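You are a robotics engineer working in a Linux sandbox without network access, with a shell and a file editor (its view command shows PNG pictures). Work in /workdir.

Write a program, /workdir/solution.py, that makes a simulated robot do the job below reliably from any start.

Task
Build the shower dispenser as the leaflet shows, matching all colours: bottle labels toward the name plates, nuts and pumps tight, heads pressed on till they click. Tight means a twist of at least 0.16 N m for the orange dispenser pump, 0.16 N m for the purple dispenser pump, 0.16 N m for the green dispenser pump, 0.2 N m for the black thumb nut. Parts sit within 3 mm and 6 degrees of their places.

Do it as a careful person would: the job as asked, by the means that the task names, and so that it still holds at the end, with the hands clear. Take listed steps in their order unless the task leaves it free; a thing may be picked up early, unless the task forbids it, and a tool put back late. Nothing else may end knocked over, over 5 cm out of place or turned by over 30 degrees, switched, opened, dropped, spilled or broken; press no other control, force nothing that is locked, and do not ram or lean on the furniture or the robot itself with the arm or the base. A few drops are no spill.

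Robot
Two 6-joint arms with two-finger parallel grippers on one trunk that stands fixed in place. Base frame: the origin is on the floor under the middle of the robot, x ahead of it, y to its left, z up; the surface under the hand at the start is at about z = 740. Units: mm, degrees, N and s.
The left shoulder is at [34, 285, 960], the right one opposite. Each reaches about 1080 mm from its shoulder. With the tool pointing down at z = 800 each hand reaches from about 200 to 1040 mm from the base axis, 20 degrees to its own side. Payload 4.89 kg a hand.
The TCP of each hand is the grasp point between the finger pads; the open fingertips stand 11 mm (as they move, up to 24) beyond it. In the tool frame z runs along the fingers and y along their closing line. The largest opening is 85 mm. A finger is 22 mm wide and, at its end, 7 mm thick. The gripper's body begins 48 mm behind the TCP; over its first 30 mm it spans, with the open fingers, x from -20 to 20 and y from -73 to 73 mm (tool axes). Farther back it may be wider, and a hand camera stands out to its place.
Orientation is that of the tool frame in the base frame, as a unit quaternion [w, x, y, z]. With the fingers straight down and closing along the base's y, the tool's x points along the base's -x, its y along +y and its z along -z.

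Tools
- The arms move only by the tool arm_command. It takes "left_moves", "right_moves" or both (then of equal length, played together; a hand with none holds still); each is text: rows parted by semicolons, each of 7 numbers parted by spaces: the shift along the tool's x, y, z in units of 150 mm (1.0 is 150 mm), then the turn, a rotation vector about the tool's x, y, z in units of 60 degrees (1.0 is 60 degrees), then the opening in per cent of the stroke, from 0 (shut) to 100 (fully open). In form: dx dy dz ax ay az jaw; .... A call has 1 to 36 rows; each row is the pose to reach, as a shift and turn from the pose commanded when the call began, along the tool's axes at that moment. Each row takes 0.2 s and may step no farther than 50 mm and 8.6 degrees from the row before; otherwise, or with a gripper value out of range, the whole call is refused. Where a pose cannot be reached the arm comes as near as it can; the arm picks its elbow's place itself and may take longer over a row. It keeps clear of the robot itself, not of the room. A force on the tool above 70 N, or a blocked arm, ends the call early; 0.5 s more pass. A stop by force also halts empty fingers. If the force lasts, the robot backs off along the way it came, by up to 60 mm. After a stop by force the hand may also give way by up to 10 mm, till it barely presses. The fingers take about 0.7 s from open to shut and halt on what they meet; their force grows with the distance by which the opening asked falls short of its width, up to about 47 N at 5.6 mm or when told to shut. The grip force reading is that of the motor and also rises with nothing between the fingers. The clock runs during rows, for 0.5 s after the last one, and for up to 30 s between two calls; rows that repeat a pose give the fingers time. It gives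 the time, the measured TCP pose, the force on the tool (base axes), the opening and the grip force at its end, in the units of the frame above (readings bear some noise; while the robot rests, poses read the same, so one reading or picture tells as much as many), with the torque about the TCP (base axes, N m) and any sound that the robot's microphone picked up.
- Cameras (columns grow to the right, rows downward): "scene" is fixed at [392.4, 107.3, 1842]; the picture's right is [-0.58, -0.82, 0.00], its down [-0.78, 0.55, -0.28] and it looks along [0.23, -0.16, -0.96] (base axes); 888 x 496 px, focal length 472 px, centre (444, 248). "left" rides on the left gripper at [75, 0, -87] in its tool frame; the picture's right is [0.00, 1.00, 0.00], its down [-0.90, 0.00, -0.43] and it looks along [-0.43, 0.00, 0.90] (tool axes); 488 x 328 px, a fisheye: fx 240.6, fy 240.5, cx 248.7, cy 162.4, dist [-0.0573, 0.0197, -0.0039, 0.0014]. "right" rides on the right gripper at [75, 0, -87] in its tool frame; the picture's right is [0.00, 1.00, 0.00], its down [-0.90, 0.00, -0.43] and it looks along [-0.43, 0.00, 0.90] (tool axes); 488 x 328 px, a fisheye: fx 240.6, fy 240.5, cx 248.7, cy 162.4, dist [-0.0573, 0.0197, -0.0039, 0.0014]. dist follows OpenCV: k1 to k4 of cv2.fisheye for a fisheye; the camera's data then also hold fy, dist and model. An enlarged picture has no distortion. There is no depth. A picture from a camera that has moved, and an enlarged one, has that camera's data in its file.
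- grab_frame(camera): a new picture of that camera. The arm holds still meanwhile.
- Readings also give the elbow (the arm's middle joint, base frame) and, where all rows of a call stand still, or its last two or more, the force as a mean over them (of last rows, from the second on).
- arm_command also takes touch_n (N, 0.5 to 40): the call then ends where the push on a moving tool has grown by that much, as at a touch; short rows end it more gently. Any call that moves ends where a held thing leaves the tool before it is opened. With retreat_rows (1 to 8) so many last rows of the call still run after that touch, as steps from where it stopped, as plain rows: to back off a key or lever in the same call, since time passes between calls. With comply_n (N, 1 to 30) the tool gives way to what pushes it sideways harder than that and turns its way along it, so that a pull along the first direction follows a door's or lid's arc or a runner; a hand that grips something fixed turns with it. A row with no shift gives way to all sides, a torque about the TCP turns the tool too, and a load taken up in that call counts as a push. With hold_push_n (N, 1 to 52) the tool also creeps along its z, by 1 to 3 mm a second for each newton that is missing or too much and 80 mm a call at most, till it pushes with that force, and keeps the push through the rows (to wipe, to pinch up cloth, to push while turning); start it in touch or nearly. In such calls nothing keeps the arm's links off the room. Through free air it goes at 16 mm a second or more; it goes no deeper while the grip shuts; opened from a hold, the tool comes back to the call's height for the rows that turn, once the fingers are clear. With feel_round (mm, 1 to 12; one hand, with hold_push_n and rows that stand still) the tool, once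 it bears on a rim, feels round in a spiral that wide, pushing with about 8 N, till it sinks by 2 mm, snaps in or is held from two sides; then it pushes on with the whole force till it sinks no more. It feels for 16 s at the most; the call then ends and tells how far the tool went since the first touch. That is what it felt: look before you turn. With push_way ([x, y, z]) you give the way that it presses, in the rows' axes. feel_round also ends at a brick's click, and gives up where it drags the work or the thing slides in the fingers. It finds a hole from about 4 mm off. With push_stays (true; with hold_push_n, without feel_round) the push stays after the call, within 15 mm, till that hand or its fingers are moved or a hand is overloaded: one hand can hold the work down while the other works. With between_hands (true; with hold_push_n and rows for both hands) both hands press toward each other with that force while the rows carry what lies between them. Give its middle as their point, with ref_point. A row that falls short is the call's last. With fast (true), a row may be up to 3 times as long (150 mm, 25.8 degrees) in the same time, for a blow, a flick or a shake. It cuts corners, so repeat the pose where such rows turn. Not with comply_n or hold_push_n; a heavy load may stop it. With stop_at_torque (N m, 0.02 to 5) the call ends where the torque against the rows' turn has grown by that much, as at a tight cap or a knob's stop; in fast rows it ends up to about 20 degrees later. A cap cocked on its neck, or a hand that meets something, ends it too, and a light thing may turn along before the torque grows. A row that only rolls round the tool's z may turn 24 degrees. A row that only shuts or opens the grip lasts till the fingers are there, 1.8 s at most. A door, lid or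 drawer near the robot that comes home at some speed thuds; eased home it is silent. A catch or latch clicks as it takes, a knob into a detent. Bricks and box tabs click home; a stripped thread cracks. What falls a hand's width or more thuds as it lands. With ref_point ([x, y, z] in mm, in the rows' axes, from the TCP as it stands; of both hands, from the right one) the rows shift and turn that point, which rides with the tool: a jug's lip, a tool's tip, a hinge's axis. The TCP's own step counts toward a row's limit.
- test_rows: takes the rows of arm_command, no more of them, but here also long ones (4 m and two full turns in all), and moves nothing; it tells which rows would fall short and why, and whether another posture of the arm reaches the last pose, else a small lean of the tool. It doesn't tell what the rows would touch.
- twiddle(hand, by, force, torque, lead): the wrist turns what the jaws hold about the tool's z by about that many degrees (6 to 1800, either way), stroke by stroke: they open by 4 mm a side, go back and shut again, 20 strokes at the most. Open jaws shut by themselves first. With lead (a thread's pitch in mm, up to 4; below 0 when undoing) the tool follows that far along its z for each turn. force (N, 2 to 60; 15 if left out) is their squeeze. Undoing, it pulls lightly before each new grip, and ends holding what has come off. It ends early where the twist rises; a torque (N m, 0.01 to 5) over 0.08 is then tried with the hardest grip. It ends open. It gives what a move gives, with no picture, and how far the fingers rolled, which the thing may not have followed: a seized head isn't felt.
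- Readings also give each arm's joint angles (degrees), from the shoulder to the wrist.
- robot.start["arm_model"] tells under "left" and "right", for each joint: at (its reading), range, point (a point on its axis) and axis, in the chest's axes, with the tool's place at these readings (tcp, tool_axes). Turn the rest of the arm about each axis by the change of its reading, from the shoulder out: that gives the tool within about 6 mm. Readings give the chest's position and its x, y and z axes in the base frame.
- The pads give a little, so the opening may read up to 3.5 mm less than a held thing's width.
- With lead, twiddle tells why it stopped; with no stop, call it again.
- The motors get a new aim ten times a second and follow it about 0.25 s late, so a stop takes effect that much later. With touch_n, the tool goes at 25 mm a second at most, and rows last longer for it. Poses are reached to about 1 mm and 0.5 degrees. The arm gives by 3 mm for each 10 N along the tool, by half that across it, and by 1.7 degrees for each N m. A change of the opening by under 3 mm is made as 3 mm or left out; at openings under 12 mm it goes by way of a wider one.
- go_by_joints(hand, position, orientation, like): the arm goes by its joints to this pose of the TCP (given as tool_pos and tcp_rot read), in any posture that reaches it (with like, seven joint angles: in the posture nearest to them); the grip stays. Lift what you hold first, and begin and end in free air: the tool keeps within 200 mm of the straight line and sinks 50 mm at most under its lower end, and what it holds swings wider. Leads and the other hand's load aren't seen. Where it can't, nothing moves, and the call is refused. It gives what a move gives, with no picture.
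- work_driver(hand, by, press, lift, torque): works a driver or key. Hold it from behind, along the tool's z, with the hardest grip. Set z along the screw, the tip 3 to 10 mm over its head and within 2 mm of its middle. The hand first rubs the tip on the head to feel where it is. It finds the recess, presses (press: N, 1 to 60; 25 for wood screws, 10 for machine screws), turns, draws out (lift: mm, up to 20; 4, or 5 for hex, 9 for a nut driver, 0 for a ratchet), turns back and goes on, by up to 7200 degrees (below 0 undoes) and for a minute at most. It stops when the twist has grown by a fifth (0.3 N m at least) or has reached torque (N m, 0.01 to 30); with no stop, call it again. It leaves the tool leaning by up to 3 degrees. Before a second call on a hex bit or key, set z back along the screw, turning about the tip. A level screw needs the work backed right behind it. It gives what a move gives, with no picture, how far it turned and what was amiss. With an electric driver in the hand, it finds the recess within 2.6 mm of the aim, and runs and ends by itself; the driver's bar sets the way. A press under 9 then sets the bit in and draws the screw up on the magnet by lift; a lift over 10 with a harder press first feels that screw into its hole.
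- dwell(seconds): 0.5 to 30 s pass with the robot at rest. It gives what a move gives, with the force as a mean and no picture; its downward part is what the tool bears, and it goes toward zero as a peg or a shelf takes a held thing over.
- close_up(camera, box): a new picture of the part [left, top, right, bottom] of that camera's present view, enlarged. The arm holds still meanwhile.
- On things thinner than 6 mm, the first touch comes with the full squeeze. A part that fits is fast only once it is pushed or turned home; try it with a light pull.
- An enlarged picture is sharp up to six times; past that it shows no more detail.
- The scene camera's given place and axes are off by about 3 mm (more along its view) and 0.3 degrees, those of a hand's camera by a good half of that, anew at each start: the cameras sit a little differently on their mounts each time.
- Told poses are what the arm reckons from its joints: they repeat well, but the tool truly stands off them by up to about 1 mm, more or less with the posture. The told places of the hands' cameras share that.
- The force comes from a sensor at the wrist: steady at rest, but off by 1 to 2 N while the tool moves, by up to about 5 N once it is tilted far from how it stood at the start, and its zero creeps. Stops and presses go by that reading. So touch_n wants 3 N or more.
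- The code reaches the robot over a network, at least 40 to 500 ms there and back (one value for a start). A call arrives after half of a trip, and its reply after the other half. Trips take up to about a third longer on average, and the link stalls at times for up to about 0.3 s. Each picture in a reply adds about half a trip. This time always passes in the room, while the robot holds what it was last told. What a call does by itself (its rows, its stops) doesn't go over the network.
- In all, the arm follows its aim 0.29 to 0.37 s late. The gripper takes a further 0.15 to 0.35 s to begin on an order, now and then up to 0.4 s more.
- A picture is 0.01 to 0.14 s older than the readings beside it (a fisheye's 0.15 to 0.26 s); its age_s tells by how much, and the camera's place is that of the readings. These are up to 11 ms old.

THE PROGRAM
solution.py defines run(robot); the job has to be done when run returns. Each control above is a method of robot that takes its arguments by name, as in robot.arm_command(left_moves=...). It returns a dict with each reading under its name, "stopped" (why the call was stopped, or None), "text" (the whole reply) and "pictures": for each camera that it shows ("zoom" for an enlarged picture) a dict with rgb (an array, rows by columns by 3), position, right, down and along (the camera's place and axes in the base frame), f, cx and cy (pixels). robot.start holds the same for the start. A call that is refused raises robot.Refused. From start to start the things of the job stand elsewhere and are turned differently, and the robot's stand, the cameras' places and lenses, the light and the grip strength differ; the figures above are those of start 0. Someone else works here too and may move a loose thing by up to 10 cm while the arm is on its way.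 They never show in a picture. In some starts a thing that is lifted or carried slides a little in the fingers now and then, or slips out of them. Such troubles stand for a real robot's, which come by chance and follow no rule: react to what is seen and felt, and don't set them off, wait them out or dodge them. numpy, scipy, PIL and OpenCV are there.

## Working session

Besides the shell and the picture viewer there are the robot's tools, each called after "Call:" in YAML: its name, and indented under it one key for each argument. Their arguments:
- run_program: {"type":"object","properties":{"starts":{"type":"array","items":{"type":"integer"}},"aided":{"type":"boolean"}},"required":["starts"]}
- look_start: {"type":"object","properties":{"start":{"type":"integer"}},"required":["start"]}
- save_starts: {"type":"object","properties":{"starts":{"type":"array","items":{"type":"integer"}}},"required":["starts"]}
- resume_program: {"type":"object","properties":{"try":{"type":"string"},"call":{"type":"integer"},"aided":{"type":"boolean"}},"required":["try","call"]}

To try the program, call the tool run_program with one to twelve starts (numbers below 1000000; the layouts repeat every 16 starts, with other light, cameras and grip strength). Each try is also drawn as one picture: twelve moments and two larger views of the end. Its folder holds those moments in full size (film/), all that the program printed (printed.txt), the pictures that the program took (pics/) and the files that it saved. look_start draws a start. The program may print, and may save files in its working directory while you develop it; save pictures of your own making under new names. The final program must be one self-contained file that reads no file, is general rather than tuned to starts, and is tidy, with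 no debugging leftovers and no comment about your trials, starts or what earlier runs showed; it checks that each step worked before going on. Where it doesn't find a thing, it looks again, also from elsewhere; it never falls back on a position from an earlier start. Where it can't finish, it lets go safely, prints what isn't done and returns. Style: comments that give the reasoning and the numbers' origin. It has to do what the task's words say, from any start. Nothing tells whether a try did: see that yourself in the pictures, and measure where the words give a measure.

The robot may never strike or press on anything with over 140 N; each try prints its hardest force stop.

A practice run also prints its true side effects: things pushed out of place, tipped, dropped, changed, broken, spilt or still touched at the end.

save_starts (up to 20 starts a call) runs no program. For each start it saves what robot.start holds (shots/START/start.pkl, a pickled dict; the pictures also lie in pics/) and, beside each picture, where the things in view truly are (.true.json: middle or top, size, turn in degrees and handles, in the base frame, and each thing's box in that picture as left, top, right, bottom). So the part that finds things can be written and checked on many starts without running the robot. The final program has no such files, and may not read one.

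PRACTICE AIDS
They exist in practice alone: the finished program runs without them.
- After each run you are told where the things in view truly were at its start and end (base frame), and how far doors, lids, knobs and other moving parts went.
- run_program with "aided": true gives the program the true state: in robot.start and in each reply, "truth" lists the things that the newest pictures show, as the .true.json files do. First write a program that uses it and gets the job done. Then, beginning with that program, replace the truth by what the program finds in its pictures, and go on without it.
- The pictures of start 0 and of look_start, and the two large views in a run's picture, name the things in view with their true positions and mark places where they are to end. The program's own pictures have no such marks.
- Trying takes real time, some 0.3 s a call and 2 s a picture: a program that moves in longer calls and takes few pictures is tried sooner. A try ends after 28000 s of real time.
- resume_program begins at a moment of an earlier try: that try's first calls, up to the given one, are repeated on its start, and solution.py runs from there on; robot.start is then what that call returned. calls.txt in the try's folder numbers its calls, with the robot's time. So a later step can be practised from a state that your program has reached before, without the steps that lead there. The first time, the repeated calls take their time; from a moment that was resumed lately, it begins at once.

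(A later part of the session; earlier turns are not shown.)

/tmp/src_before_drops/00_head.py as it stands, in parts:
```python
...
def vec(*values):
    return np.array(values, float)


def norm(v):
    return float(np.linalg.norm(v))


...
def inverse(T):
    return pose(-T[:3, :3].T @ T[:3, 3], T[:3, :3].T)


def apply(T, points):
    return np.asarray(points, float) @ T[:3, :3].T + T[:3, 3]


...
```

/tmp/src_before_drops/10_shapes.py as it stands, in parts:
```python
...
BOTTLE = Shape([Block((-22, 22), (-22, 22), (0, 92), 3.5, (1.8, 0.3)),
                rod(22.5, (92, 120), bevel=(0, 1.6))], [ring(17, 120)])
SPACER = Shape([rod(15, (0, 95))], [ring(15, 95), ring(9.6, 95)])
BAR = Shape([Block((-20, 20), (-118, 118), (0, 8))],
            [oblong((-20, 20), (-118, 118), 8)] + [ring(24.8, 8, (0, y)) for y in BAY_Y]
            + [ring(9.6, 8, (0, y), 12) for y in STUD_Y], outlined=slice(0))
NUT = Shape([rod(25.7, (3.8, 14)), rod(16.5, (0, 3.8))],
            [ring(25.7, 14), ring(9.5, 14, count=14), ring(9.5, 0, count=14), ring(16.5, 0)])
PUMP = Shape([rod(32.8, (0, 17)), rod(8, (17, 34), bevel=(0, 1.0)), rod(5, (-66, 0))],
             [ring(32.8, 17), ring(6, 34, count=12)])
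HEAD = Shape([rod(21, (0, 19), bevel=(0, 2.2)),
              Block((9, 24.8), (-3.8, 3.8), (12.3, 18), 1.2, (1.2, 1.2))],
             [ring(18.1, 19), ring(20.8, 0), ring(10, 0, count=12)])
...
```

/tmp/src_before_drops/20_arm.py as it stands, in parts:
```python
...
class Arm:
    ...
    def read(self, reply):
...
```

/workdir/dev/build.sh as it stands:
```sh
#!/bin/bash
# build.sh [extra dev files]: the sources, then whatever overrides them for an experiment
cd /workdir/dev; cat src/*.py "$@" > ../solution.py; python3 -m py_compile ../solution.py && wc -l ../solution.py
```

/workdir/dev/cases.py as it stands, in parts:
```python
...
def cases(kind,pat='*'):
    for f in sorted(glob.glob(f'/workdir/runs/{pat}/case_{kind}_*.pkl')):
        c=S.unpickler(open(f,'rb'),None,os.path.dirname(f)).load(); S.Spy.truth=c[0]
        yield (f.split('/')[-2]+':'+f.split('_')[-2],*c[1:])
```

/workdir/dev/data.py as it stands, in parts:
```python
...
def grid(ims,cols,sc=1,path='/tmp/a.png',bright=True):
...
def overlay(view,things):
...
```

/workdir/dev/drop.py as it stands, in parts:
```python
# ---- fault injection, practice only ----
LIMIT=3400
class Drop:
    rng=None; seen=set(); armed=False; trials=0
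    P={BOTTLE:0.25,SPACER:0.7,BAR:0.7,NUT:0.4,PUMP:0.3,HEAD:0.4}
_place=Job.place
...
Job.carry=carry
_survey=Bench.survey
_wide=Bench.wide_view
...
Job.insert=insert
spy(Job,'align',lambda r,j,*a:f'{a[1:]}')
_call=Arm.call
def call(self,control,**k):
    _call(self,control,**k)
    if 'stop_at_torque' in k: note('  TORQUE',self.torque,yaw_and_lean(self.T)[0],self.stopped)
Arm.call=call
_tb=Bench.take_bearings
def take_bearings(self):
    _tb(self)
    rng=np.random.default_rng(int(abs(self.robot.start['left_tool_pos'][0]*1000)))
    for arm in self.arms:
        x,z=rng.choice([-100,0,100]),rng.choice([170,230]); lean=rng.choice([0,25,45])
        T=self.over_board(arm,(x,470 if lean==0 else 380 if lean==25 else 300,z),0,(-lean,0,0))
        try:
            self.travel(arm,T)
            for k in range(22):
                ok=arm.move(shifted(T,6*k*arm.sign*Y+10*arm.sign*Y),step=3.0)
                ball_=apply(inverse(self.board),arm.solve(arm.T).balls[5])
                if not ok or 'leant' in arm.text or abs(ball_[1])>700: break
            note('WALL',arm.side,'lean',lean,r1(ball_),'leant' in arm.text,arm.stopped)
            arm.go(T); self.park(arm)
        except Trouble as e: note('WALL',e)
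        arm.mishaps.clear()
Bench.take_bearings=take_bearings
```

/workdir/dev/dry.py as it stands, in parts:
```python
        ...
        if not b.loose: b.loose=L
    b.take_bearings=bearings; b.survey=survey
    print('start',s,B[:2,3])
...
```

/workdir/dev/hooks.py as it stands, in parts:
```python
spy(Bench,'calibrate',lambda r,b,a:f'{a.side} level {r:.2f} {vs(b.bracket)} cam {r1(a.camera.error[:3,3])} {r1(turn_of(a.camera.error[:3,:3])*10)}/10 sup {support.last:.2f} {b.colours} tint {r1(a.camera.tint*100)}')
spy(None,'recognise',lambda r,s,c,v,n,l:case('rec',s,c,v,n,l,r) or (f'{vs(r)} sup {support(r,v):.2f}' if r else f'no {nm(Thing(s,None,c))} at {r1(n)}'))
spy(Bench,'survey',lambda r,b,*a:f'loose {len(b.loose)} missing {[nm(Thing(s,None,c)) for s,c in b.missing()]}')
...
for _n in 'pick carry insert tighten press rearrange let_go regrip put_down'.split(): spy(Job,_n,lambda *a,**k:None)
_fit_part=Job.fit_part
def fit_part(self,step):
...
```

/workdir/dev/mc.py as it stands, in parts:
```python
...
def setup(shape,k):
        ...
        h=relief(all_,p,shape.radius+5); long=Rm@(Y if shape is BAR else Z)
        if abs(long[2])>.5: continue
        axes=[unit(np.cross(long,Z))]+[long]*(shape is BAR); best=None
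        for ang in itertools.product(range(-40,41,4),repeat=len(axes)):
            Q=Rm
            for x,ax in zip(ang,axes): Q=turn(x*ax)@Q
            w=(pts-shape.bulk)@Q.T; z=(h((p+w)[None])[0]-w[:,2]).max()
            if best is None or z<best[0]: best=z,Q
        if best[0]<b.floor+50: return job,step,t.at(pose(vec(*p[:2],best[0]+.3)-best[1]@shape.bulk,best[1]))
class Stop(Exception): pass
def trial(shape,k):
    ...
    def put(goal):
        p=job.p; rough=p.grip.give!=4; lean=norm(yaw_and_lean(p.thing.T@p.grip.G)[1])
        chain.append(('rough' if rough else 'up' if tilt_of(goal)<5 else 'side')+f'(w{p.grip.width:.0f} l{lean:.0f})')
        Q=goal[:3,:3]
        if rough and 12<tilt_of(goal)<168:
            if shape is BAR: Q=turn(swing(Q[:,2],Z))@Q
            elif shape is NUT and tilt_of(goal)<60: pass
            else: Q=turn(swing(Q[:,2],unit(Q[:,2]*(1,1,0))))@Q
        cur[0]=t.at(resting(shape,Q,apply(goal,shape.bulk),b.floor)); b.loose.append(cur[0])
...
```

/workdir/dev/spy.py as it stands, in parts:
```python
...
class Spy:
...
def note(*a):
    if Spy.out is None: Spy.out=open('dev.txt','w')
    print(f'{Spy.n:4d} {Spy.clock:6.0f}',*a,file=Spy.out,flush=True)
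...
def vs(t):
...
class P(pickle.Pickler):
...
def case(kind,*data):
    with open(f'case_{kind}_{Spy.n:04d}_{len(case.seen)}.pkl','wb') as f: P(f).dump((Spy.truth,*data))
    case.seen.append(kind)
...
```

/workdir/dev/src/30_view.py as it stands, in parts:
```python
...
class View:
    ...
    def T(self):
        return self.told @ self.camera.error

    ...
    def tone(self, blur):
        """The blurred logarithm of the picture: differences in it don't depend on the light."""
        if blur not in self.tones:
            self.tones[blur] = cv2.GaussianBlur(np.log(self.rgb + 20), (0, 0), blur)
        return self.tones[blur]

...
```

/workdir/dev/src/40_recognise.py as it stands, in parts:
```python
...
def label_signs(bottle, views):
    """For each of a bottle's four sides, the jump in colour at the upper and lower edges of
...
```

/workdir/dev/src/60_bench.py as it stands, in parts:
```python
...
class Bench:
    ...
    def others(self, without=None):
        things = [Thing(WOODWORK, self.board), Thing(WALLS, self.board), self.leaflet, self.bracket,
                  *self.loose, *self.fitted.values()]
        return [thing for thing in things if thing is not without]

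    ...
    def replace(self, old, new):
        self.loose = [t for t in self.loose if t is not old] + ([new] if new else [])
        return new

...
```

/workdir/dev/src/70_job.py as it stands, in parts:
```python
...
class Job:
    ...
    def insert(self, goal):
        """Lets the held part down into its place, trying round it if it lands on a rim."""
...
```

```bash
cd /workdir/dev; sed -i 's/if best\[0\]<b.floor+50:/if b.floor-9<best[0]<b.floor+50:/' mc.py; export OMP_NUM_THREADS=1; pkill -f mc.py; (timeout 570 python3 mc.py BAR 0,1,2,3,4,5,6,7,8,9,10,11,12,13,14,15,16,17,18,19,20,21,22,23,24 > /tmp/m1.txt 2>&1 &) ; timeout 560 python3 mc.py SPACER,PUMP 40 110 > /tmp/m2.txt 2>&1; sleep 5; cat /tmp/m1.txt /tmp/m2.txt
```

```text
BAR ok   0 rel [-37.   2.   4.] tilt 0 axis 95: rough(w40 l0) 8s
BAR LOOP   1 rel [-24.  -2.   8.] tilt 12 axis 99: rough(w59 l30) rough(w41 l0) rough(w41 l0) rough(w41 l0) rough(w41 l0) 17s
BAR ok   2 rel [-50. -37.  12.] tilt 4 axis 107: rough(w40 l0) 19s
BAR ok   3 rel [-45.  -9.   4.] tilt 0 axis 87: rough(w40 l0) 6s
BAR ok   4 rel [-31.  12.   4.] tilt 0 axis 85: rough(w57 l0) 9s
BAR ok   5 rel [-44.  12.   4.] tilt 0 axis 94: rough(w40 l0) 6s
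BAR ok   6 rel [-76.  -2.  12.] tilt 4 axis 110: 0s
BAR ok   7 rel [-60.  -7.  16.] tilt 4 axis 97: rough(w40 l4) 11s
BAR ok   8 rel [-12.  14.  18.] tilt 16 axis 100: rough(w57 l0) 4s
BAR ok   9 rel [-70.  10.  16.] tilt 0 axis 83: 0s
BAR ok  10 rel [-67.   4.  15.] tilt 16 axis 92: rough(w41 l0) 8s
BAR ok  11 rel [ 0. -8. 28.] tilt 33 axis 86: rough(w53 l30) 2s
BAR LOOP  12 rel [-16.  -2.   7.] tilt 8 axis 90: rough(w48 l0) rough(w41 l0) rough(w41 l0) rough(w41 l0) rough(w41 l0) 18s
BAR ok  13 rel [-3. -8. 18.] tilt 40 axis 96: rough(w54 l45) 1s
BAR ok  14 rel [-59. -44.   4.] tilt 0 axis 109: 0s
BAR ok  15 rel [  0. -14.  28.] tilt 37 axis 87: rough(w51 l30) 1s
BAR ok  16 rel [-11.  15.  15.] tilt 32 axis 84: rough(w58 l45) 1s
BAR ok  17 rel [-69. -19.  15.] tilt 36 axis 90: rough(w37 l0) 11s
BAR ok  18 rel [ 4. -0. 18.] tilt 40 axis 90: rough(w43 l60) 0s
BAR ok  19 rel [-21. -10.  10.] tilt 0 axis 102: rough(w62 l30) 6s
BAR ok  20 rel [-2.  5. 19.] tilt 24 axis 84: rough(w58 l30) 2s
BAR LOOP  21 rel [-31.  25.  14.] tilt 8 axis 78: rough(w63 l30) rough(w41 l0) rough(w41 l0) rough(w41 l0) rough(w41 l0) 20s
BAR ok  22 rel [-75.  -9.  12.] tilt 4 axis 66: 0s
BAR ok  23 rel [-46.  12.  10.] tilt 16 axis 94: rough(w63 l15) 6s
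BAR ok  24 rel [-47.  -3.  10.] tilt 16 axis 87: rough(w63 l30) 6s
BAR {'ok rough': 18, 'LOOP rough rough rough rough rough': 3, 'ok ': 4}
SPACER FAIL  94 rel [ -0. -15.   7.] tilt 90 axis 94: 1s
SPACER {'ok ': 53, 'ok side': 10, 'ok rough': 6, 'FAIL ': 1}
PUMP FAIL  42 rel [ 110. -219.   17.] tilt 78 axis -133: 2s
PUMP FAIL  50 rel [  92. -158.   16.] tilt 90 axis -127: 2s
PUMP FAIL  59 rel [  89. -321.   16.] tilt 90 axis -24: 7s
PUMP FAIL  70 rel [ 123. -164.   16.] tilt 90 axis 165: 2s
PUMP FAIL  72 rel [ 120. -232.   16.] tilt 90 axis 112: 3s
PUMP FAIL  74 rel [ 114. -138.   16.] tilt 90 axis -171: 5s
PUMP FAIL  77 rel [ 145. -283.   16.] tilt 90 axis -105: 2s
PUMP FAIL  79 rel [ 122. -218.   16.] tilt 90 axis 45: 2s
PUMP FAIL  82 rel [  90. -124.   16.] tilt 90 axis -101: 12s
PUMP FAIL 101 rel [ 100. -268.   16.] tilt 90 axis -120: 12s
PUMP FAIL 103 rel [ 126. -244.   16.] tilt 90 axis 37: 5s
PUMP {'ok side': 25, 'FAIL ': 11, 'ok rough': 19, 'ok ': 11, 'ok rough side': 2, 'ok side side': 2}
```

```bash
cd /workdir/dev; python3 - <<'E'
s=open('drop.py').read()
i=s.index('_survey=Bench.survey')
s=s[:i].replace('LIMIT=3400','LIMIT=4200').replace('P={BOTTLE:0.25,SPACER:0.7,BAR:0.7,NUT:0.4,PUMP:0.3,HEAD:0.4}','P={BOTTLE:0.2,SPACER:0.5,BAR:0.6,NUT:0.4,PUMP:0.4,HEAD:0.4}')
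open('drop.py','w').write(s)
h=open('hooks.py').read()
h=h.replace("lambda r,s,c,v,n,l:case('rec',s,c,v,n,l,r)","lambda r,s,c,v,n,l,hint=None:case('rec',s,c,v,n,l,r,hint)")
h=h.replace("_fit_part=Job.fit_part",'''spy(Job,'align',lambda r,j,*a:f'{a[1:]}')
_survey=Bench.survey; _wide=Bench.wide_view; _over=Bench.overview; _fc=Bench.follow_changes; _ex=Bench.examine
def keep_truth():
    for t in Spy.truth:
        if not any(u['name']==t['name'] and norm(vec(*u['centre'])-t['centre'])<6 for u in Spy.truths): Spy.truths.append(t)
Spy.truths=[]
def wide_view(self,arm,stance): v=_wide(self,arm,stance); keep_truth(); return v
def overview(self): v=_over(self); keep_truth(); Spy.scene=v; return v
def survey(self,wanted):
    Spy.truths=[]; _survey(self,wanted)
    for shape,colour in wanted[:len(wanted)==1]:
        for t in Spy.truths:
            if shp(t['name']) is shape and (colour is None or colour in t['name']): note('  truth',t['name'],t['yaw'],t['tilt'],'rel',r1(apply(inverse(self.board),t['centre'])))
def follow_changes(self,kind):
    known=self.others(); note('  changes'); _fc(self,kind); case('chg',kind,Spy.scene,self.notes,known,self.board,Spy.truths)
def examine(self,kinds,point,radius,hint=None):
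    note('  examine',r1(apply(inverse(self.board),point)),radius); return _ex(self,kinds,point,radius,hint)
Bench.survey,Bench.wide_view,Bench.overview,Bench.follow_changes,Bench.examine=survey,wide_view,overview,follow_changes,examine
_push=Job.push
def push(arm,forces,stir=0.0):
    r=_push(arm,forces,stir); note('  push',forces,stir,'z',arm.T[2,3].round(1),'F',arm.force,r); return r
Job.push=staticmethod(push)
_fit_part=Job.fit_part''')
open('hooks.py','w').write(h)
E
cat cases.py; sed -i 's/if rough and 12<tilt_of(goal)<168:/if rough and (shape is BAR or 12<tilt_of(goal)<168):/' mc.py
sed -i 's/^    b.take_bearings=bearings; b.survey=survey/    b.take_bearings=bearings; b.survey=survey; b.take_note=lambda:[b.park(a) for a in b.arms]/' dry.py
export OMP_NUM_THREADS=1; ./build.sh; (python3 dry.py 0,3,5,6,8,9,10,12 > /tmp/m1.txt 2>&1 &);  python3 dry.py 1,2,4,7,11,13,14,15 > /tmp/m2.txt 2>&1; sleep 30; grep -v "^      " /tmp/m1.txt /tmp/m2.txt | cut -c12- | tr '\n' ' '; grep -n "pictures\[\|def call" -A3 src/20_arm.py | head -5
```

```text
import sys,glob,os
sys.path.insert(0,'/workdir')
import solution as S
from solution import *
from data import grid,overlay
def cases(kind,pat='*'):
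    for f in sorted(glob.glob(f'/workdir/runs/{pat}/case_{kind}_*.pkl')):
        c=S.unpickler(open(f,'rb'),None,os.path.dirname(f)).load(); S.Spy.truth=c[0]
        yield (f.split('/')[-2]+':'+f.split('_')[-2],*c[1:])
2190 ../solution.py
:   (added hidden head) :start 0 [635. -90.] :   done 14 clock 818 cpu 31 :start 3 [635.  60.] :   done 14 clock 817 cpu 32 :start 5 [735.  10.] :   done 14 clock 872 cpu 29 :start 6 [635. -40.] :   done 14 clock 848 cpu 33 :start 8 [585. 110.] :   done 14 clock 838 cpu 35 :start 9 [585. -40.] :   done 14 clock 823 cpu 30 :start 10 [735. -40.] :   done 14 clock 887 cpu 25 :start 12 [735. -40.] :   done 14 clock 849 cpu 25 :start 1 [635. -40.] :   done 14 clock 824 cpu 31 :   (added hidden head) :start 2 [585. -40.] :   done 14 clock 813 cpu 34 :start 4 [685. -40.] :   done 14 clock 839 cpu 32 :start 7 [635.  10.] :   done 14 clock 802 cpu 34 :start 11 [635.  10.] :   done 14 clock 788 cpu 30 :start 13 [735. -40.] :   done 14 clock 888 cpu 22 :start 14 [585. -40.] :   done 14 clock 812 cpu 33 :start 15 [685.  60.] :   done 14 clock 836 cpu 27 97:    def call(self, control, **arguments):
98-        try:
99-            self.read(getattr(self.robot, control)(**arguments))
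100-        except self.robot.Refused as refusal:
```

```bash
cd /workdir/dev; cat > /tmp/x.py <<'E'
LIMIT=1500
Drop.P.update({BOTTLE:0,SPACER:0.8,BAR:1})
E
./build.sh spy.py hooks.py drop.py /tmp/x.py
```

```text
2373 ../solution.py
```

Call:
run_program:
  starts: [49,52,59]
  aided: true

```text
start 49: the program ran to its end; ended at 1504 s after 544 calls; force stops 0; side effects: none; picture: runs/017_start49/film.png
truly, at the start (base frame, mm): orange dispenser bottle middle [599.0, 127.0, 809.0], turned 138.0 degrees; purple dispenser bottle middle [506.0, 232.0, 809.0], turned -9.0 degrees; green dispenser bottle middle [553.0, 303.0, 809.0], turned -14.0 degrees; dispenser spacer tube middle [635.0, 270.0, 796.0], turned -90.0 degrees; dispenser spacer tube middle [635.0, 190.0, 796.0], turned -90.0 degrees; dispenser lock bar middle [540.0, -40.0, 765.0], turned -90.0 degrees; orange dispenser pump middle [745.0, -320.0, 809.0], turned -90.0 degrees; orange pump head middle [694.0, -377.0, 758.0], turned 25.0 degrees; purple dispenser pump middle [745.0, -386.0, 809.0], turned -90.0 degrees; purple pump head middle [478.0, -313.0, 758.0], turned -79.0 degrees; green dispenser pump middle [745.0, -254.0, 809.0], turned -90.0 degrees; green pump head middle [744.0, -462.0, 749.0], turned 26.0 degrees; black thumb nut middle [689.0, 310.0, 756.0], turned -21.0 degrees; black thumb nut middle [575.0, -355.0, 756.0], turned 167.0 degrees; dispenser parts board middle [635.0, -40.0, 782.0], turned -90.0 degrees; dispenser bracket middle [680.0, -40.0, 809.0], turned -90.0 degrees
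truly, at the end (base frame, mm): orange dispenser bottle middle [681.0, 18.0, 814.0], turned -90.0 degrees; purple dispenser bottle middle [680.0, -39.0, 814.0], turned -90.0 degrees; green dispenser bottle middle [681.0, -97.0, 814.0], turned -90.0 degrees; dispenser spacer tube middle [681.0, -143.0, 801.0], turned -144.0 degrees; dispenser spacer tube middle [681.0, 64.0, 801.0], turned 37.0 degrees; dispenser lock bar middle [681.0, -40.0, 853.0], turned -90.0 degrees; orange dispenser pump middle [745.0, -320.0, 809.0], turned -90.0 degrees; orange pump head middle [694.0, -377.0, 758.0], turned 25.0 degrees; purple dispenser pump middle [745.0, -386.0, 809.0], turned -90.0 degrees; purple pump head middle [478.0, -313.0, 758.0], turned -79.0 degrees; green dispenser pump middle [745.0, -254.0, 809.0], turned -90.0 degrees; green pump head middle [744.0, -462.0, 749.0], turned 26.0 degrees; black thumb nut middle [689.0, 310.0, 756.0], turned -21.0 degrees; black thumb nut middle [575.0, -355.0, 756.0], turned 167.0 degrees; dispenser bracket middle [680.0, -40.0, 809.0], turned -90.0 degrees; dispenser parts board middle [635.0, -40.0, 782.0], turned -90.0 degrees
orange bottle: it sits askew
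right spacer: dropped on purpose; left the tool
left spacer: dropped on purpose; left the tool
left spacer: it is not to be found
left spacer: it is no longer there
lock bar: dropped on purpose; left the tool
Traceback (most recent call last):
  File "solution.py", line 439, in call
    self.read(getattr(self.robot, control)(**arguments))
              ~~~~~~~~~~~~~~~~~~~~~~~~~~~~^^^^^^^^^^^^^
  File "solution.py", line 2219, in f
    if Spy.clock>LIMIT and not hasattr(Spy,'over'): Spy.over=1; raise TimeoutError
                                                                ^^^^^^^^^^^^^^^^^^
TimeoutError

clock 1504.1 calls 544

start 52: the program ran to its end; ended at 40 s after 15 calls; force stops 0; side effects: none; picture: runs/017_start52/film.png
truly, at the start (base frame, mm): orange dispenser bottle middle [658.0, 107.0, 809.0], turned -95.0 degrees; purple dispenser bottle middle [640.0, 324.0, 809.0], turned -34.0 degrees; green dispenser bottle middle [798.0, 290.0, 809.0], turned -138.0 degrees; dispenser spacer tube middle [685.0, 270.0, 796.0], turned -90.0 degrees; dispenser spacer tube middle [685.0, 190.0, 796.0], turned -90.0 degrees; dispenser lock bar middle [590.0, -40.0, 765.0], turned -90.0 degrees; orange dispenser pump middle [795.0, -320.0, 809.0], turned -90.0 degrees; orange pump head middle [621.0, -289.0, 758.0], turned -75.0 degrees; purple dispenser pump middle [795.0, -386.0, 809.0], turned -90.0 degrees; purple pump head middle [728.0, -268.0, 758.0], turned 0.0 degrees; green dispenser pump middle [795.0, -254.0, 809.0], turned -90.0 degrees; green pump head middle [739.0, -480.0, 749.0], turned -54.0 degrees; black thumb nut middle [507.0, 71.0, 747.0], turned 69.0 degrees; black thumb nut middle [564.0, -352.0, 756.0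], turned -101.0 degrees; dispenser parts board middle [685.0, -40.0, 782.0], turned -90.0 degrees; dispenser bracket middle [730.0, -40.0, 809.0], turned -90.0 degrees
truly, at the end (base frame, mm): orange dispenser bottle middle [658.0, 107.0, 809.0], turned -95.0 degrees; purple dispenser bottle middle [640.0, 324.0, 809.0], turned -34.0 degrees; green dispenser bottle middle [798.0, 290.0, 809.0], turned -138.0 degrees; dispenser spacer tube middle [685.0, 270.0, 796.0], turned -90.0 degrees; dispenser spacer tube middle [685.0, 190.0, 796.0], turned -90.0 degrees; dispenser lock bar middle [590.0, -40.0, 765.0], turned -90.0 degrees; orange dispenser pump middle [795.0, -320.0, 809.0], turned -90.0 degrees; orange pump head middle [621.0, -289.0, 758.0], turned -75.0 degrees; purple dispenser pump middle [795.0, -386.0, 809.0], turned -90.0 degrees; purple pump head middle [728.0, -268.0, 758.0], turned 0.0 degrees; green dispenser pump middle [795.0, -254.0, 809.0], turned -90.0 degrees; green pump head middle [739.0, -480.0, 749.0], turned -54.0 degrees; black thumb nut middle [507.0, 71.0, 747.0], turned 69.0 degrees; black thumb nut middle [564.0, -352.0, 756.0], turned -101.0 degrees
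the bracket is not to be seen
Not done: orange bottle, purple bottle, green bottle, right spacer, left spacer, lock bar, left nut, right nut, orange pump, purple pump, green pump, orange head, purple head, green head
clock 40.2 calls 15

start 59: the program ran to its end; ended at 1504 s after 535 calls; force stops 0; side effects: none; picture: runs/017_start59/film.png
truly, at the start (base frame, mm): orange dispenser bottle middle [685.0, 213.0, 809.0], turned 106.0 degrees; purple dispenser bottle middle [693.0, 297.0, 809.0], turned -165.0 degrees; green dispenser bottle middle [548.0, 346.0, 809.0], turned 139.0 degrees; dispenser spacer tube middle [635.0, 320.0, 796.0], turned -90.0 degrees; dispenser spacer tube middle [635.0, 240.0, 796.0], turned -90.0 degrees; dispenser lock bar middle [540.0, 10.0, 765.0], turned -90.0 degrees; orange dispenser pump middle [745.0, -270.0, 809.0], turned -90.0 degrees; orange pump head middle [558.0, -326.0, 758.0], turned -159.0 degrees; purple dispenser pump middle [745.0, -336.0, 809.0], turned -90.0 degrees; purple pump head middle [488.0, -209.0, 758.0], turned 83.0 degrees; green dispenser pump middle [745.0, -204.0, 809.0], turned -90.0 degrees; green pump head middle [717.0, -422.0, 749.0], turned 146.0 degrees; black thumb nut middle [586.0, 269.0, 756.0], turned 33.0 degrees; black thumb nut middle [618.0, -354.0, 756.0], turned -93.0 degrees; dispenser bracket middle [680.0, 10.0, 809.0], turned -90.0 degrees; dispenser parts board middle [635.0, 10.0, 782.0], turned -90.0 degrees
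truly, at the end (base frame, mm): orange dispenser bottle middle [681.0, 69.0, 814.0], turned -90.0 degrees; purple dispenser bottle middle [681.0, 11.0, 814.0], turned -90.0 degrees; green dispenser bottle middle [680.0, -47.0, 814.0], turned -90.0 degrees; dispenser spacer tube middle [681.0, 115.0, 801.0], turned -157.0 degrees; dispenser spacer tube middle [681.0, -94.0, 801.0], turned 100.0 degrees; dispenser lock bar middle [620.0, 0.0, 757.0], turned -92.0 degrees; orange dispenser pump middle [745.0, -270.0, 809.0], turned -90.0 degrees; orange pump head middle [559.0, -326.0, 758.0], turned -159.0 degrees; purple dispenser pump middle [745.0, -336.0, 809.0], turned -90.0 degrees; purple pump head middle [488.0, -209.0, 758.0], turned 83.0 degrees; green dispenser pump middle [745.0, -204.0, 809.0], turned -90.0 degrees; green pump head middle [717.0, -422.0, 749.0], turned 146.0 degrees; black thumb nut middle [586.0, 269.0, 756.0], turned 33.0 degrees; black thumb nut middle [618.0, -354.0, 756.0], turned -93.0 degrees
orange bottle: it sits askew
right spacer: dropped on purpose; left the tool
left spacer: the fingers stand at 0.0 mm, not on the part
right spacer: dropped on purpose; left the tool
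lock bar: dropped on purpose; left the tool
lock bar: there is no room to take it
lock bar: the left arm did not arrive: stopped in row 3 (left hand): the held thing left the tool; the commanded pose is now the measured one
lock bar: the fingers stand at 0.0 mm, not on the part
lock bar: the left arm did not arrive: stopped in row 3 (left hand): the held thing left the tool; the commanded pose is now the measured one
Traceback (most recent call last):
  File "solution.py", line 1469, in travel
    arm.go(*way[:-1])
    ~~~~~~^^^^^^^^^^^
  File "solution.py", line 487, in go
    raise Trouble(f"the {self.side} arm did not arrive: {self.stopped or 'out of reach'}")
<run_path>.Trouble: the left arm did not arrive: stopped in row 3 (left hand): the held thing left the tool; the commanded pose is now the measured one

During handling of the above exception, another exception occurred:

Traceback (most recent call last):
  File "solution.py", line 439, in call
    self.read(getattr(self.robot, control)(**arguments))
              ~~~~~~~~~~~~~~~~~~~~~~~~~~~~^^^^^^^^^^^^^
  File "solution.py", line 2219, in f
    if Spy.clock>LIMIT and not hasattr(Spy,'over'): Spy.over=1; raise TimeoutError
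                                                                ^^^^^^^^^^^^^^^^^^
TimeoutError

clock 1504.0 calls 535
```

```bash
cd /workdir/runs; cat 017_start52/dev.txt | cut -c1-200; for s in 49 59; do echo $s; grep -v "   \. \|watch\|lower" 017_start$s/dev.txt | sed -n '/===== orange bottle/,/===== purple/p' | head -12 | cut -c1-200; done; sed -n '/===== right spacer/,$p' 017_start49/dev.txt | grep -v "   \. \|watch\|lower" | cut -c1-170 | head -70
```

```text
  14     34   ! calibrate the bracket is not to be seen
49
  70    170 ===== orange bottle
  75    184 recognise ora-bottle (598.8 127.0 809.0) yaw 48.0 tilt 0.3 | err (-0.2 -0.0 0.0) dyaw 0.0 ttilt 0 sup 0.73
  75    184 measure left ora-bottle (598.6 126.9 808.8) yaw 47.8 tilt 0.0 | err (-0.4 -0.1 -0.2) dyaw -0.2 ttilt 0 sup 0.73
  75    184 plan left w 44 open 60 tip (0.0 0.0 63.0) yaw/lean -42 0 -> 90 0
  79    192 measure_seat (679.6 18.0 753.8) yaw 179.9 vs nominal (0.0 0.0 0.0) sup 0.83
  98    239   ! inspect it sits askew
  98    239 ===== purple bottle
 161    386 ===== orange bottle
 166    398 recognise ora-bottle (679.5 18.1 813.9) yaw -0.2 tilt 0.4 | err (-0.5 0.1 -0.1) dyaw 179.8 ttilt 0 sup 0.72
 172    414 measure left ora-bottle (679.5 18.1 813.9) yaw 179.8 tilt 0.4 | err (-0.5 0.1 -0.1) dyaw -0.2 ttilt 0 sup 0.72
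 172    414 plan left w 44 open 60 tip (0.0 0.0 63.0) yaw/lean -90 0 -> -90 0
 177    426 measure_seat (679.7 18.0 753.8) yaw 179.9 vs nominal (0.0 0.0 0.0) sup 0.83
59
  69    179 ===== orange bottle
  73    189 recognise ora-bottle (684.5 213.5 808.8) yaw 106.1 tilt 0.4 | err (-0.5 0.5 -0.2) dyaw 90.1 ttilt 0 sup 0.71
  73    189 measure left ora-bottle (684.5 213.5 808.8) yaw 15.9 tilt 0.0 | err (-0.5 0.5 -0.2) dyaw -0.1 ttilt 0 sup 0.71
  73    189 plan left w 44 open 60 tip (0.0 0.0 63.0) yaw/lean -74 0 -> 90 0
  77    198 measure_seat (679.5 68.9 753.8) yaw 179.7 vs nominal (0.0 0.0 0.0) sup 0.79
  96    249   ! inspect it sits askew
  96    249 ===== purple bottle
 151    385 ===== orange bottle
 156    400 recognise ora-bottle (679.6 68.3 813.3) yaw 0.1 tilt 0.6 | err (-0.4 0.3 -0.7) dyaw -179.9 ttilt 0 sup 0.72
 160    411 measure left ora-bottle (679.6 68.3 813.3) yaw -179.9 tilt 0.6 | err (-0.4 0.3 -0.7) dyaw 0.1 ttilt 0 sup 0.72
 160    411 plan left w 44 open 60 tip (0.0 0.0 63.0) yaw/lean -90 1 -> -90 0
 164    419 measure_seat (679.8 68.4 753.8) yaw 179.9 vs nominal (0.0 0.0 0.0) sup 0.81
 196    468 ===== right spacer
 200    475 measure left -spacer (635.0 190.0 796.3) yaw -3.3 tilt 0.0 | err (-0.0 0.0 0.3) ttilt 0 sup 0.69
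 200    475 plan left w 15 open 31 tip (0.0 0.0 69.0) yaw/lean -18 0 -> -75 0 cpu 5.3
 204    487 measure_seat (679.8 -143.9 753.8) yaw -0.1 vs nominal (0.4 0.1 0.0) sup 0.77
 214    510 DROP -spacer row 10 of 18 (675.1 -107.1 1011.8)
 214    510   ! carry dropped on purpose; left the tool
 230    542 recognise no -spacer at (635.6 190.0 796.3) cpu 10.0
 230    542 measure left None sup 0.37 cpu 10.3
 230    542   changes
 232    559   examine (-161.1 -482.8 -0.2) 56.088460154178364
 236    569 recognise no -spacer at (474.1 -522.7 748.6) cpu 9.0
 236    569   examine (-183.2 -341.5 4.6) 56.088460154178364
 240    585 recognise no -spacer at (452.1 -381.4 753.4) cpu 9.5
 240    585   examine (-36.5 132.1 9.8) 56.088460154178364
 245    608 recognise -spacer (598.4 97.5 756.4) yaw 30.6 tilt 90.0 | err (-1.6 1.5 0.4) ttilt 90 sup 0.58 cpu 10.0
 245    608 survey loose 11 missing [] cpu 42.3
 245    608   truth dispenser spacer tube -90.0 0 rel (-0.6 310.0 47.2)
 245    608   truth dispenser spacer tube -150.0 90 rel (-35.5 136.0 7.2)
 245    608 ===== left spacer
 249    625 measure left -spacer (599.2 95.8 756.9) yaw -158.6 tilt 88.9 | err (-0.8 -0.2 0.9) ttilt 90 sup 0.55
 249    625 plan left w 15 open 31 tip (0.2 -1.3 83.2) yaw/lean -59 29 -> 39 60
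 253    632 measure_seat (680.0 64.1 753.8) yaw -0.1 vs nominal (0.1 0.1 0.0) sup 0.74
 262    653 DROP -spacer row 15 of 31 (646.6 102.8 986.9)
 262    653   ! carry dropped on purpose; left the tool
 268    664 recognise -spacer (703.9 56.4 801.6) yaw 135.7 tilt 160.0 | err (141.9 -142.6 45.6) ttilt 90 sup 0.53 cpu 10.6
 268    664   ! inspect it sits askew
 268    664 ===== right spacer
 272    681 recognise no -spacer at (703.9 56.4 801.6) cpu 10.4
 272    681 measure left None sup 0.38 cpu 10.7
 276    698 measure left -spacer (634.5 270.0 796.3) yaw -1.9 tilt 0.0 | err (-0.5 0.0 0.3) ttilt 0 sup 0.78
 276    698 plan left w 15 open 31 tip (0.0 0.0 69.0) yaw/lean -17 0 -> -75 0 cpu 4.4
 280    710 measure_seat (679.3 -144.1 753.8) yaw -0.1 vs nominal (-0.0 -0.1 0.0) sup 0.80
 304    765 inspect right spacer: high 0.1 turned 0.0 -spacer (681.5 -143.1 801.4) yaw 0.3 tilt 0.2 | err (0.5 -0.1 0.4) ttilt 0 sup 0.74 paint 
 304    765 ===== left spacer
 317    790 recognise no -spacer at (635.6 190.0 796.3) cpu 10.0
 317    790 measure left None sup 0.27 cpu 10.3
 321    806 recognise no -spacer at (635.6 270.0 796.3) cpu 9.9
 321    806 measure left None sup 0.33 cpu 10.2
 321    806   changes
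 323    822   examine (-172.4 -404.7 0.6) 56.088460154178364
 327    830 recognise no -spacer at (462.9 -444.6 749.4) cpu 10.0
 327    830   examine (-186.2 593.3 1.1) 56.088460154178364
 332    852 recognise no -spacer at (449.6 553.5 749.9) cpu 9.9
 332    852   examine (-60.1 -504.2 1.2) 56.088460154178364
 337    876 recognise no -spacer at (575.2 -544.1 750.0) cpu 9.3
 337    876   examine (-11.2 324.2 11.5) 56.088460154178364
 342    897 recognise no -spacer at (624.4 284.2 760.3) cpu 9.6
 342    897   examine (-148.7 -424.6 5.6) 56.088460154178364
 347    919 recognise no -spacer at (486.6 -464.5 754.4) cpu 9.5
 347    919   examine (-83.5 292.4 11.1) 56.088460154178364
 352    940 recognise no -spacer at (552.1 252.4 759.8) cpu 9.3
 352    940   examine (-47.9 157.8 12.8) 56.088460154178364
 356    957 recognise no -spacer at (587.6 117.9 761.5) cpu 10.3
 356    957 survey loose 9 missing ['-spacer'] cpu 93.1
 356    957   truth dispenser spacer tube -144.0 0 rel (45.6 -103.0 52.2)
 356    957   truth dispenser spacer tube -87.0 90 rel (-73.6 238.9 7.2)
 356    957 ===== left spacer
 370    996 recognise no -spacer at (635.6 190.0 796.3) cpu 10.3
 370    996 measure left None sup 0.37 cpu 10.6
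 374   1012 recognise no -spacer at (635.6 270.0 796.3) cpu 10.7
 374   1012 measure left None sup 0.35 cpu 11.0
 374   1012   changes
 376   1028   examine (-171.8 -423.7 0.8) 56.088460154178364
 380   1036 recognise no -spacer at (463.4 -463.6 749.6) cpu 10.5
 380   1036   examine (-56.5 -429.4 -0.4) 56.088460154178364
 384   1053 recognise no -spacer at (578.7 -469.3 748.3) cpu 10.0
 384   1053   examine (-189.9 602.1 0.9) 56.088460154178364
 389   1075 recognise no -spacer at (445.8 562.2 749.7) cpu 8.4
 389   1075   examine (-198.4 536.3 0.0) 56.088460154178364
 393   1090 recognise no -spacer at (437.3 496.4 748.8) cpu 9.0
```

```bash
cd /workdir/dev; cat > t_chg.py <<'E'
import sys; sys.path.insert(0,'/workdir/dev')
from cases import *
ims=[]
for tag,kind,now,notes,known,board,truths in cases('chg',sys.argv[1]):
    e=notes[-1][0]; rise=now.tone(1)-e.tone(1); d=np.abs(rise-np.median(rise,(0,1))).max(2)
    print(tag,np.median(rise,(0,1)),np.percentile(d,[50,90,99]))
    ims+=[e.rgb.astype('u1'),now.rgb.astype('u1'),np.dstack([np.clip(128+500*(rise-np.median(rise,(0,1))),0,255)]).astype('u1')]
    if len(ims)>=6: break
cv2.imwrite('/tmp/a.png',np.hstack([np.vstack([x[:,150:800] for x in ims[:3]]),np.vstack([x[:,150:800] for x in ims[3:6]])])[...,::-1])
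E
python3 t_chg.py 017_start49
```

```text
017_start49:0245 [ 4.8160553e-05  1.2874603e-05 -4.7683716e-07] [0.0146575  0.04800653 0.13037   ]
017_start49:0356 [ 8.8214874e-06  4.5776367e-05 -6.6757202e-05] [0.0150938  0.05287588 0.2265692 ]
```

View /tmp/a.png

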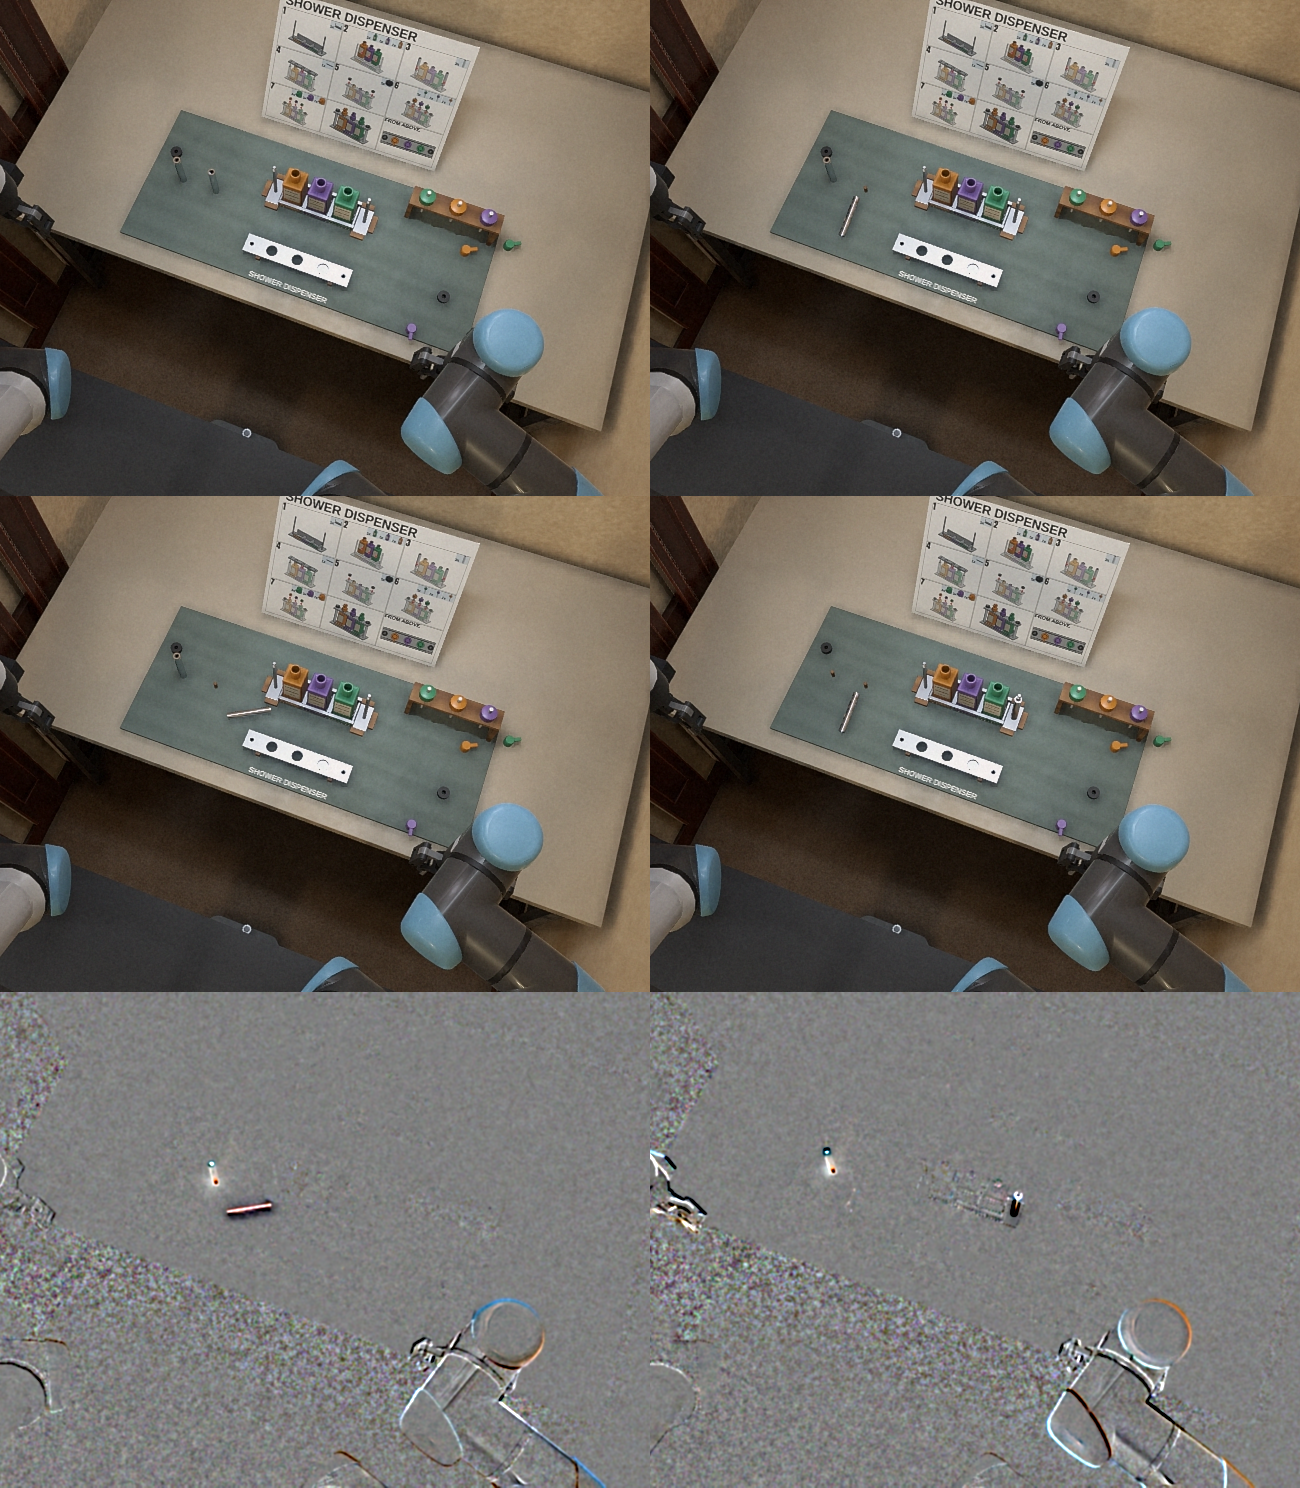

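```bash
cd /workdir/runs; sed -n '/===== lock bar/,$p' 017_start59/dev.txt | grep -v "examine\|recognise no\|File\|\^^" | cut -c1-200 | head -42; cd ../dev; cat replay.py | head -40; cat > /tmp/t.py <<'E'
import sys; sys.path.insert(0,'/workdir/dev')
from cases import *
for tag,part,v,t in cases('insp','017_*'):
    if part.shape is BOTTLE: print(tag,part.colour,label_signs(t,v))
E
python3 /tmp/t.py
```

```text
 394   1072 ===== lock bar
 399   1085 measure left -bar (538.6 11.1 764.8) yaw -0.2 tilt 0.0 | err (-1.4 1.1 -0.2) dyaw -0.2 ttilt 0 sup 0.61
 399   1085 plan left w 40 open 56 tip (0.0 0.0 1.0) yaw/lean -90 0 -> -90 0
 403   1095 measure_seat (679.6 11.0 848.8) yaw -0.0 vs nominal (0.0 0.0 0.0) sup 0.80
 411   1114 watch w 40.0  sup 0.87 -bar (539.7 10.6 764.8) yaw -0.5 tilt 0.1 | err (-0.3 0.6 -0.2) dyaw -0.5 ttilt 0
 412   1118 DROP -bar row 8 of 12 (679.2 11.0 922.5)
 412   1118   ! carry dropped on purpose; left the tool
 418   1129   ! inspect it sits askew
 418   1129 ===== lock bar
 422   1136 recognise -bar (649.4 31.2 784.0) yaw 173.7 tilt 78.6 | err (30.4 15.2 27.0) dyaw -5.3 ttilt 168 sup 0.49 cpu 10.1
 422   1136 measure left -bar (649.4 31.2 784.0) yaw 173.7 tilt 78.6 | err (30.4 15.2 27.0) dyaw -5.3 ttilt 168 sup 0.49 cpu 10.3
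 422   1136 plan none
 422   1136 plan none
 422   1136 plan none
 422   1136   ! rearrange there is no room to take it
 422   1136 ===== lock bar
 426   1154 recognise -bar (618.3 17.4 757.7) yaw 179.3 tilt 15.0 | err (-0.7 1.4 0.7) dyaw 0.3 ttilt 168 sup 0.75 cpu 9.9
 426   1154 measure left -bar (618.3 17.4 757.7) yaw 179.3 tilt 15.0 | err (-0.7 1.4 0.7) dyaw 0.3 ttilt 168 sup 0.75 cpu 10.2
 426   1154 plan none
 426   1154 plan none
 426   1154 plan left w 63.91418989935477 open 79.91418989935477 tip (5.7 -97.4 -0.7) yaw/lean -45 0 -> -14 0 cpu 2.2
 434   1184 watch w 55.1  sup 0.54 -bar (615.0 15.5 757.7) yaw 177.2 tilt 14.9 | err (-10.0 6.5 -0.3) dyaw -5.8 ttilt 168
 435   1187    . arm_ l [614.0, 115.6, 873.8] F [0.0, -0.6, -1.5] w 0.0 
 435   1187   ! carry the left arm did not arrive: stopped in row 3 (left hand): the held thing left the tool; the commanded pose is now the measured one
 435   1187   ! put_down the left arm did not arrive: stopped in row 3 (left hand): the held thing left the tool; the commanded pose is now the measured one
 435   1187   ! rearrange the left arm did not arrive: stopped in row 3 (left hand): the held thing left the tool; the commanded pose is now the measured one
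 451   1223 measure left None sup 0.36 cpu 8.7
 451   1223   changes
 462   1271 recognise -bar (629.8 -0.7 759.0) yaw 0.8 tilt 13.0 | err (1.8 -0.7 1.0) dyaw 1.8 ttilt 164 sup 0.56 cpu 10.5
 462   1271 survey loose 9 missing [] cpu 29.9
 462   1271   truth dispenser lock bar -91.0 164 rel (-7.2 -9.8 9.2)
 462   1271 ===== lock bar
 466   1289 measure right -bar (628.2 -0.6 758.6) yaw -0.6 tilt 15.7 | err (0.2 -0.6 0.6) dyaw 0.4 ttilt 164 sup 0.79
 466   1289 plan none
 466   1289 plan none
 466   1289 plan right w 49.41817920675795 open 65.41817920675794 tip (2.6 -95.8 2.7) yaw/lean 45 30 -> -14 30
 473   1307    . arm_ r [623.5, -106.2, 786.0] F [-1.4, 2.0, 1.7] w 0.0 
 473   1307   ! watch the fingers stand at 0.0 mm, not on the part
 473   1307   ! pick the fingers stand at 0.0 mm, not on the part
 473   1307   ! rearrange the fingers stand at 0.0 mm, not on the part
 488   1340 measure left None sup 0.35 cpu 8.6
 488   1340   changes
"""replay.py RUN [upto]: runs ../solution.py on the recorded replies, in /tmp/replay/RUN"""
import sys,os,glob,cv2
sys.path.insert(0,'/workdir/dev'); from rep import replies
d=sys.argv[1]; upto=int(sys.argv[2]) if len(sys.argv)>2 else 10**6
R=replies(d); files=sorted((x for x in os.listdir(f'/workdir/runs/{d}/pics') if x.endswith('png') and not x.startswith('000_')),key=lambda x:int(x.split('_')[0]))
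os.makedirs(f'/tmp/replay/{d}',exist_ok=True); os.chdir(f'/tmp/replay/{d}')
if not os.path.exists('pics'): os.symlink(f'/workdir/runs/{d}/pics','pics')
class Fake:
    class Refused(Exception): pass
    start=R[0][2]; n=0; k=0
    def __getattr__(s,name):
        def f(**k):
            s.n+=1
            if s.n>min(upto,len(R)-1): sys.exit()
            nm,kk,r=R[s.n]
            if nm!=name: print('diverged at',s.n); sys.exit()
            if isinstance(r,str): raise s.Refused(r)
            for p in r.get('pictures',{}).values(): p['rgb']=cv2.imread('pics/'+files[s.k])[...,::-1].copy(); s.k+=1
            return r
        return f
import solution; solution.run(Fake())
017_start49:0128 purple [None, 0.030818041414022446, None, None]
017_start49:0161 green [None, None, None, None]
017_start49:0196 orange [0.5351729393005371, None, None, None]
017_start59:0123 purple [0.40525704622268677, None, None, None]
017_start59:0151 green [None, None, None, None]
017_start59:0199 orange [0.5015889406204224, None, None, None]
```

```bash
cd /workdir/dev; cat > /tmp/x2.py <<'E'
_ls=label_signs
def label_signs(b,v):
    r=_ls(b,v); print(Spy.n,vs(b),r)
    if Spy.n>90:
        from data import overlay,grid
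        grid([overlay(x,[b]) for x in v]+[x.rgb.astype('u1') for x in v],4,0.8)
    return r
E
./build.sh spy.py hooks.py drop.py /tmp/x.py /tmp/x2.py; python3 replay.py 017_start49 99; tail -5 /tmp/replay/017_start49/dev.txt | cut -c1-200; sed -n '/def overlay/,$p' data.py | head -30
```

```text
2380 ../solution.py
75 ora-bottle (598.6 126.9 808.8) yaw 47.8 tilt 0.0 | err (-0.4 -0.1 -0.2) dyaw -0.2 ttilt 0 [None, 0.020879849791526794, 0.025387857109308243, 0.02898220717906952]
98 ora-bottle (679.6 19.7 813.9) yaw 179.3 tilt 1.8 | err (-0.4 1.7 -0.1) dyaw -0.7 ttilt 0 [None, 0.03553206846117973, None, 0.11130759119987488]
orange bottle: it sits askew
  89    217 watch w 44.1  sup 0.66 ora-bottle (679.6 17.6 958.7) yaw -179.8 tilt 0.1 | err (-0.4 -0.4 -0.3) dyaw 0.2 ttilt 1
  92    228    . arm_ l [679.8, 19.0, 839.0] F [0.4, 0.1, 0.7] w 44.1 
  92    228 lower 0.3
  98    239   ! inspect it sits askew
  98    239 ===== purple bottle
def overlay(view,things):
    import solution as S
    im=(np.clip(view.rgb/max(80,np.percentile(view.rgb,99.5)),0,1)**.75*255).astype('u1').copy()
    h=view.hidden(things[0].middle)
    im[h]=im[h]//2+np.array([60,0,0],'u1')
    for t in things:
        P,uv,n,o=S.edges(t,view)
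        for p,q,oo in zip(uv,n,o):
            d=np.array([q[1],-q[0]])*2.5
            cv2.line(im,tuple(((p-d)*8).astype(int)),tuple(((p+d)*8).astype(int)),(255,0,0) if oo else (0,0,255),1,cv2.LINE_AA,3)
    return im
def mkviews(s,S,run='00[789]',cal=True):
    log,truth=load(s,run); cams={'left':S.Camera(),'right':S.Camera(),None:S.Camera()}
    B=np.array([*[t for t in truth if 'board' in t['name']][0]['centre'][:2],749]); out=[]; done=set()
    for tag,side,T,aim,w,c,tr in log:
        hand=[S.Thing(S.Shape(S.finger_blocks(w)+S.HAND_BODY[:1]),T)] if side else []
        v=S.View(c,cams[side],hand); out.append((tag,side,v)); v.truth=tr
        if side not in done:
            m=v.draw([S.Thing(S.BOARD,S.pose(B))]); cams[side].tint=np.median(v.chroma[m],0); done.add(side)
    for side in ('left','right') if cal else ():
        vs=[v.behind([]) for tag,sd,v in out if tag=='calib' and sd==side]
        bar=S.Thing(S.BAR,S.pose(B+S.BAR_AT)); br=S.Thing(S.BRACKET,S.pose(B+S.BRACKET_AT))
        bar,=S.calibrate([bar],vs,cams[side],(4,3,2,1.5))
        br=br.at(S.shifted(bar.T,S.BRACKET_AT-S.BAR_AT)); br,q2=S.slide(br,vs,(3,3,0),.5)
        S.calibrate([bar,br],vs,cams[side],(1.5,1.2,1,1,1))
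    return out,truth,B,cams
```

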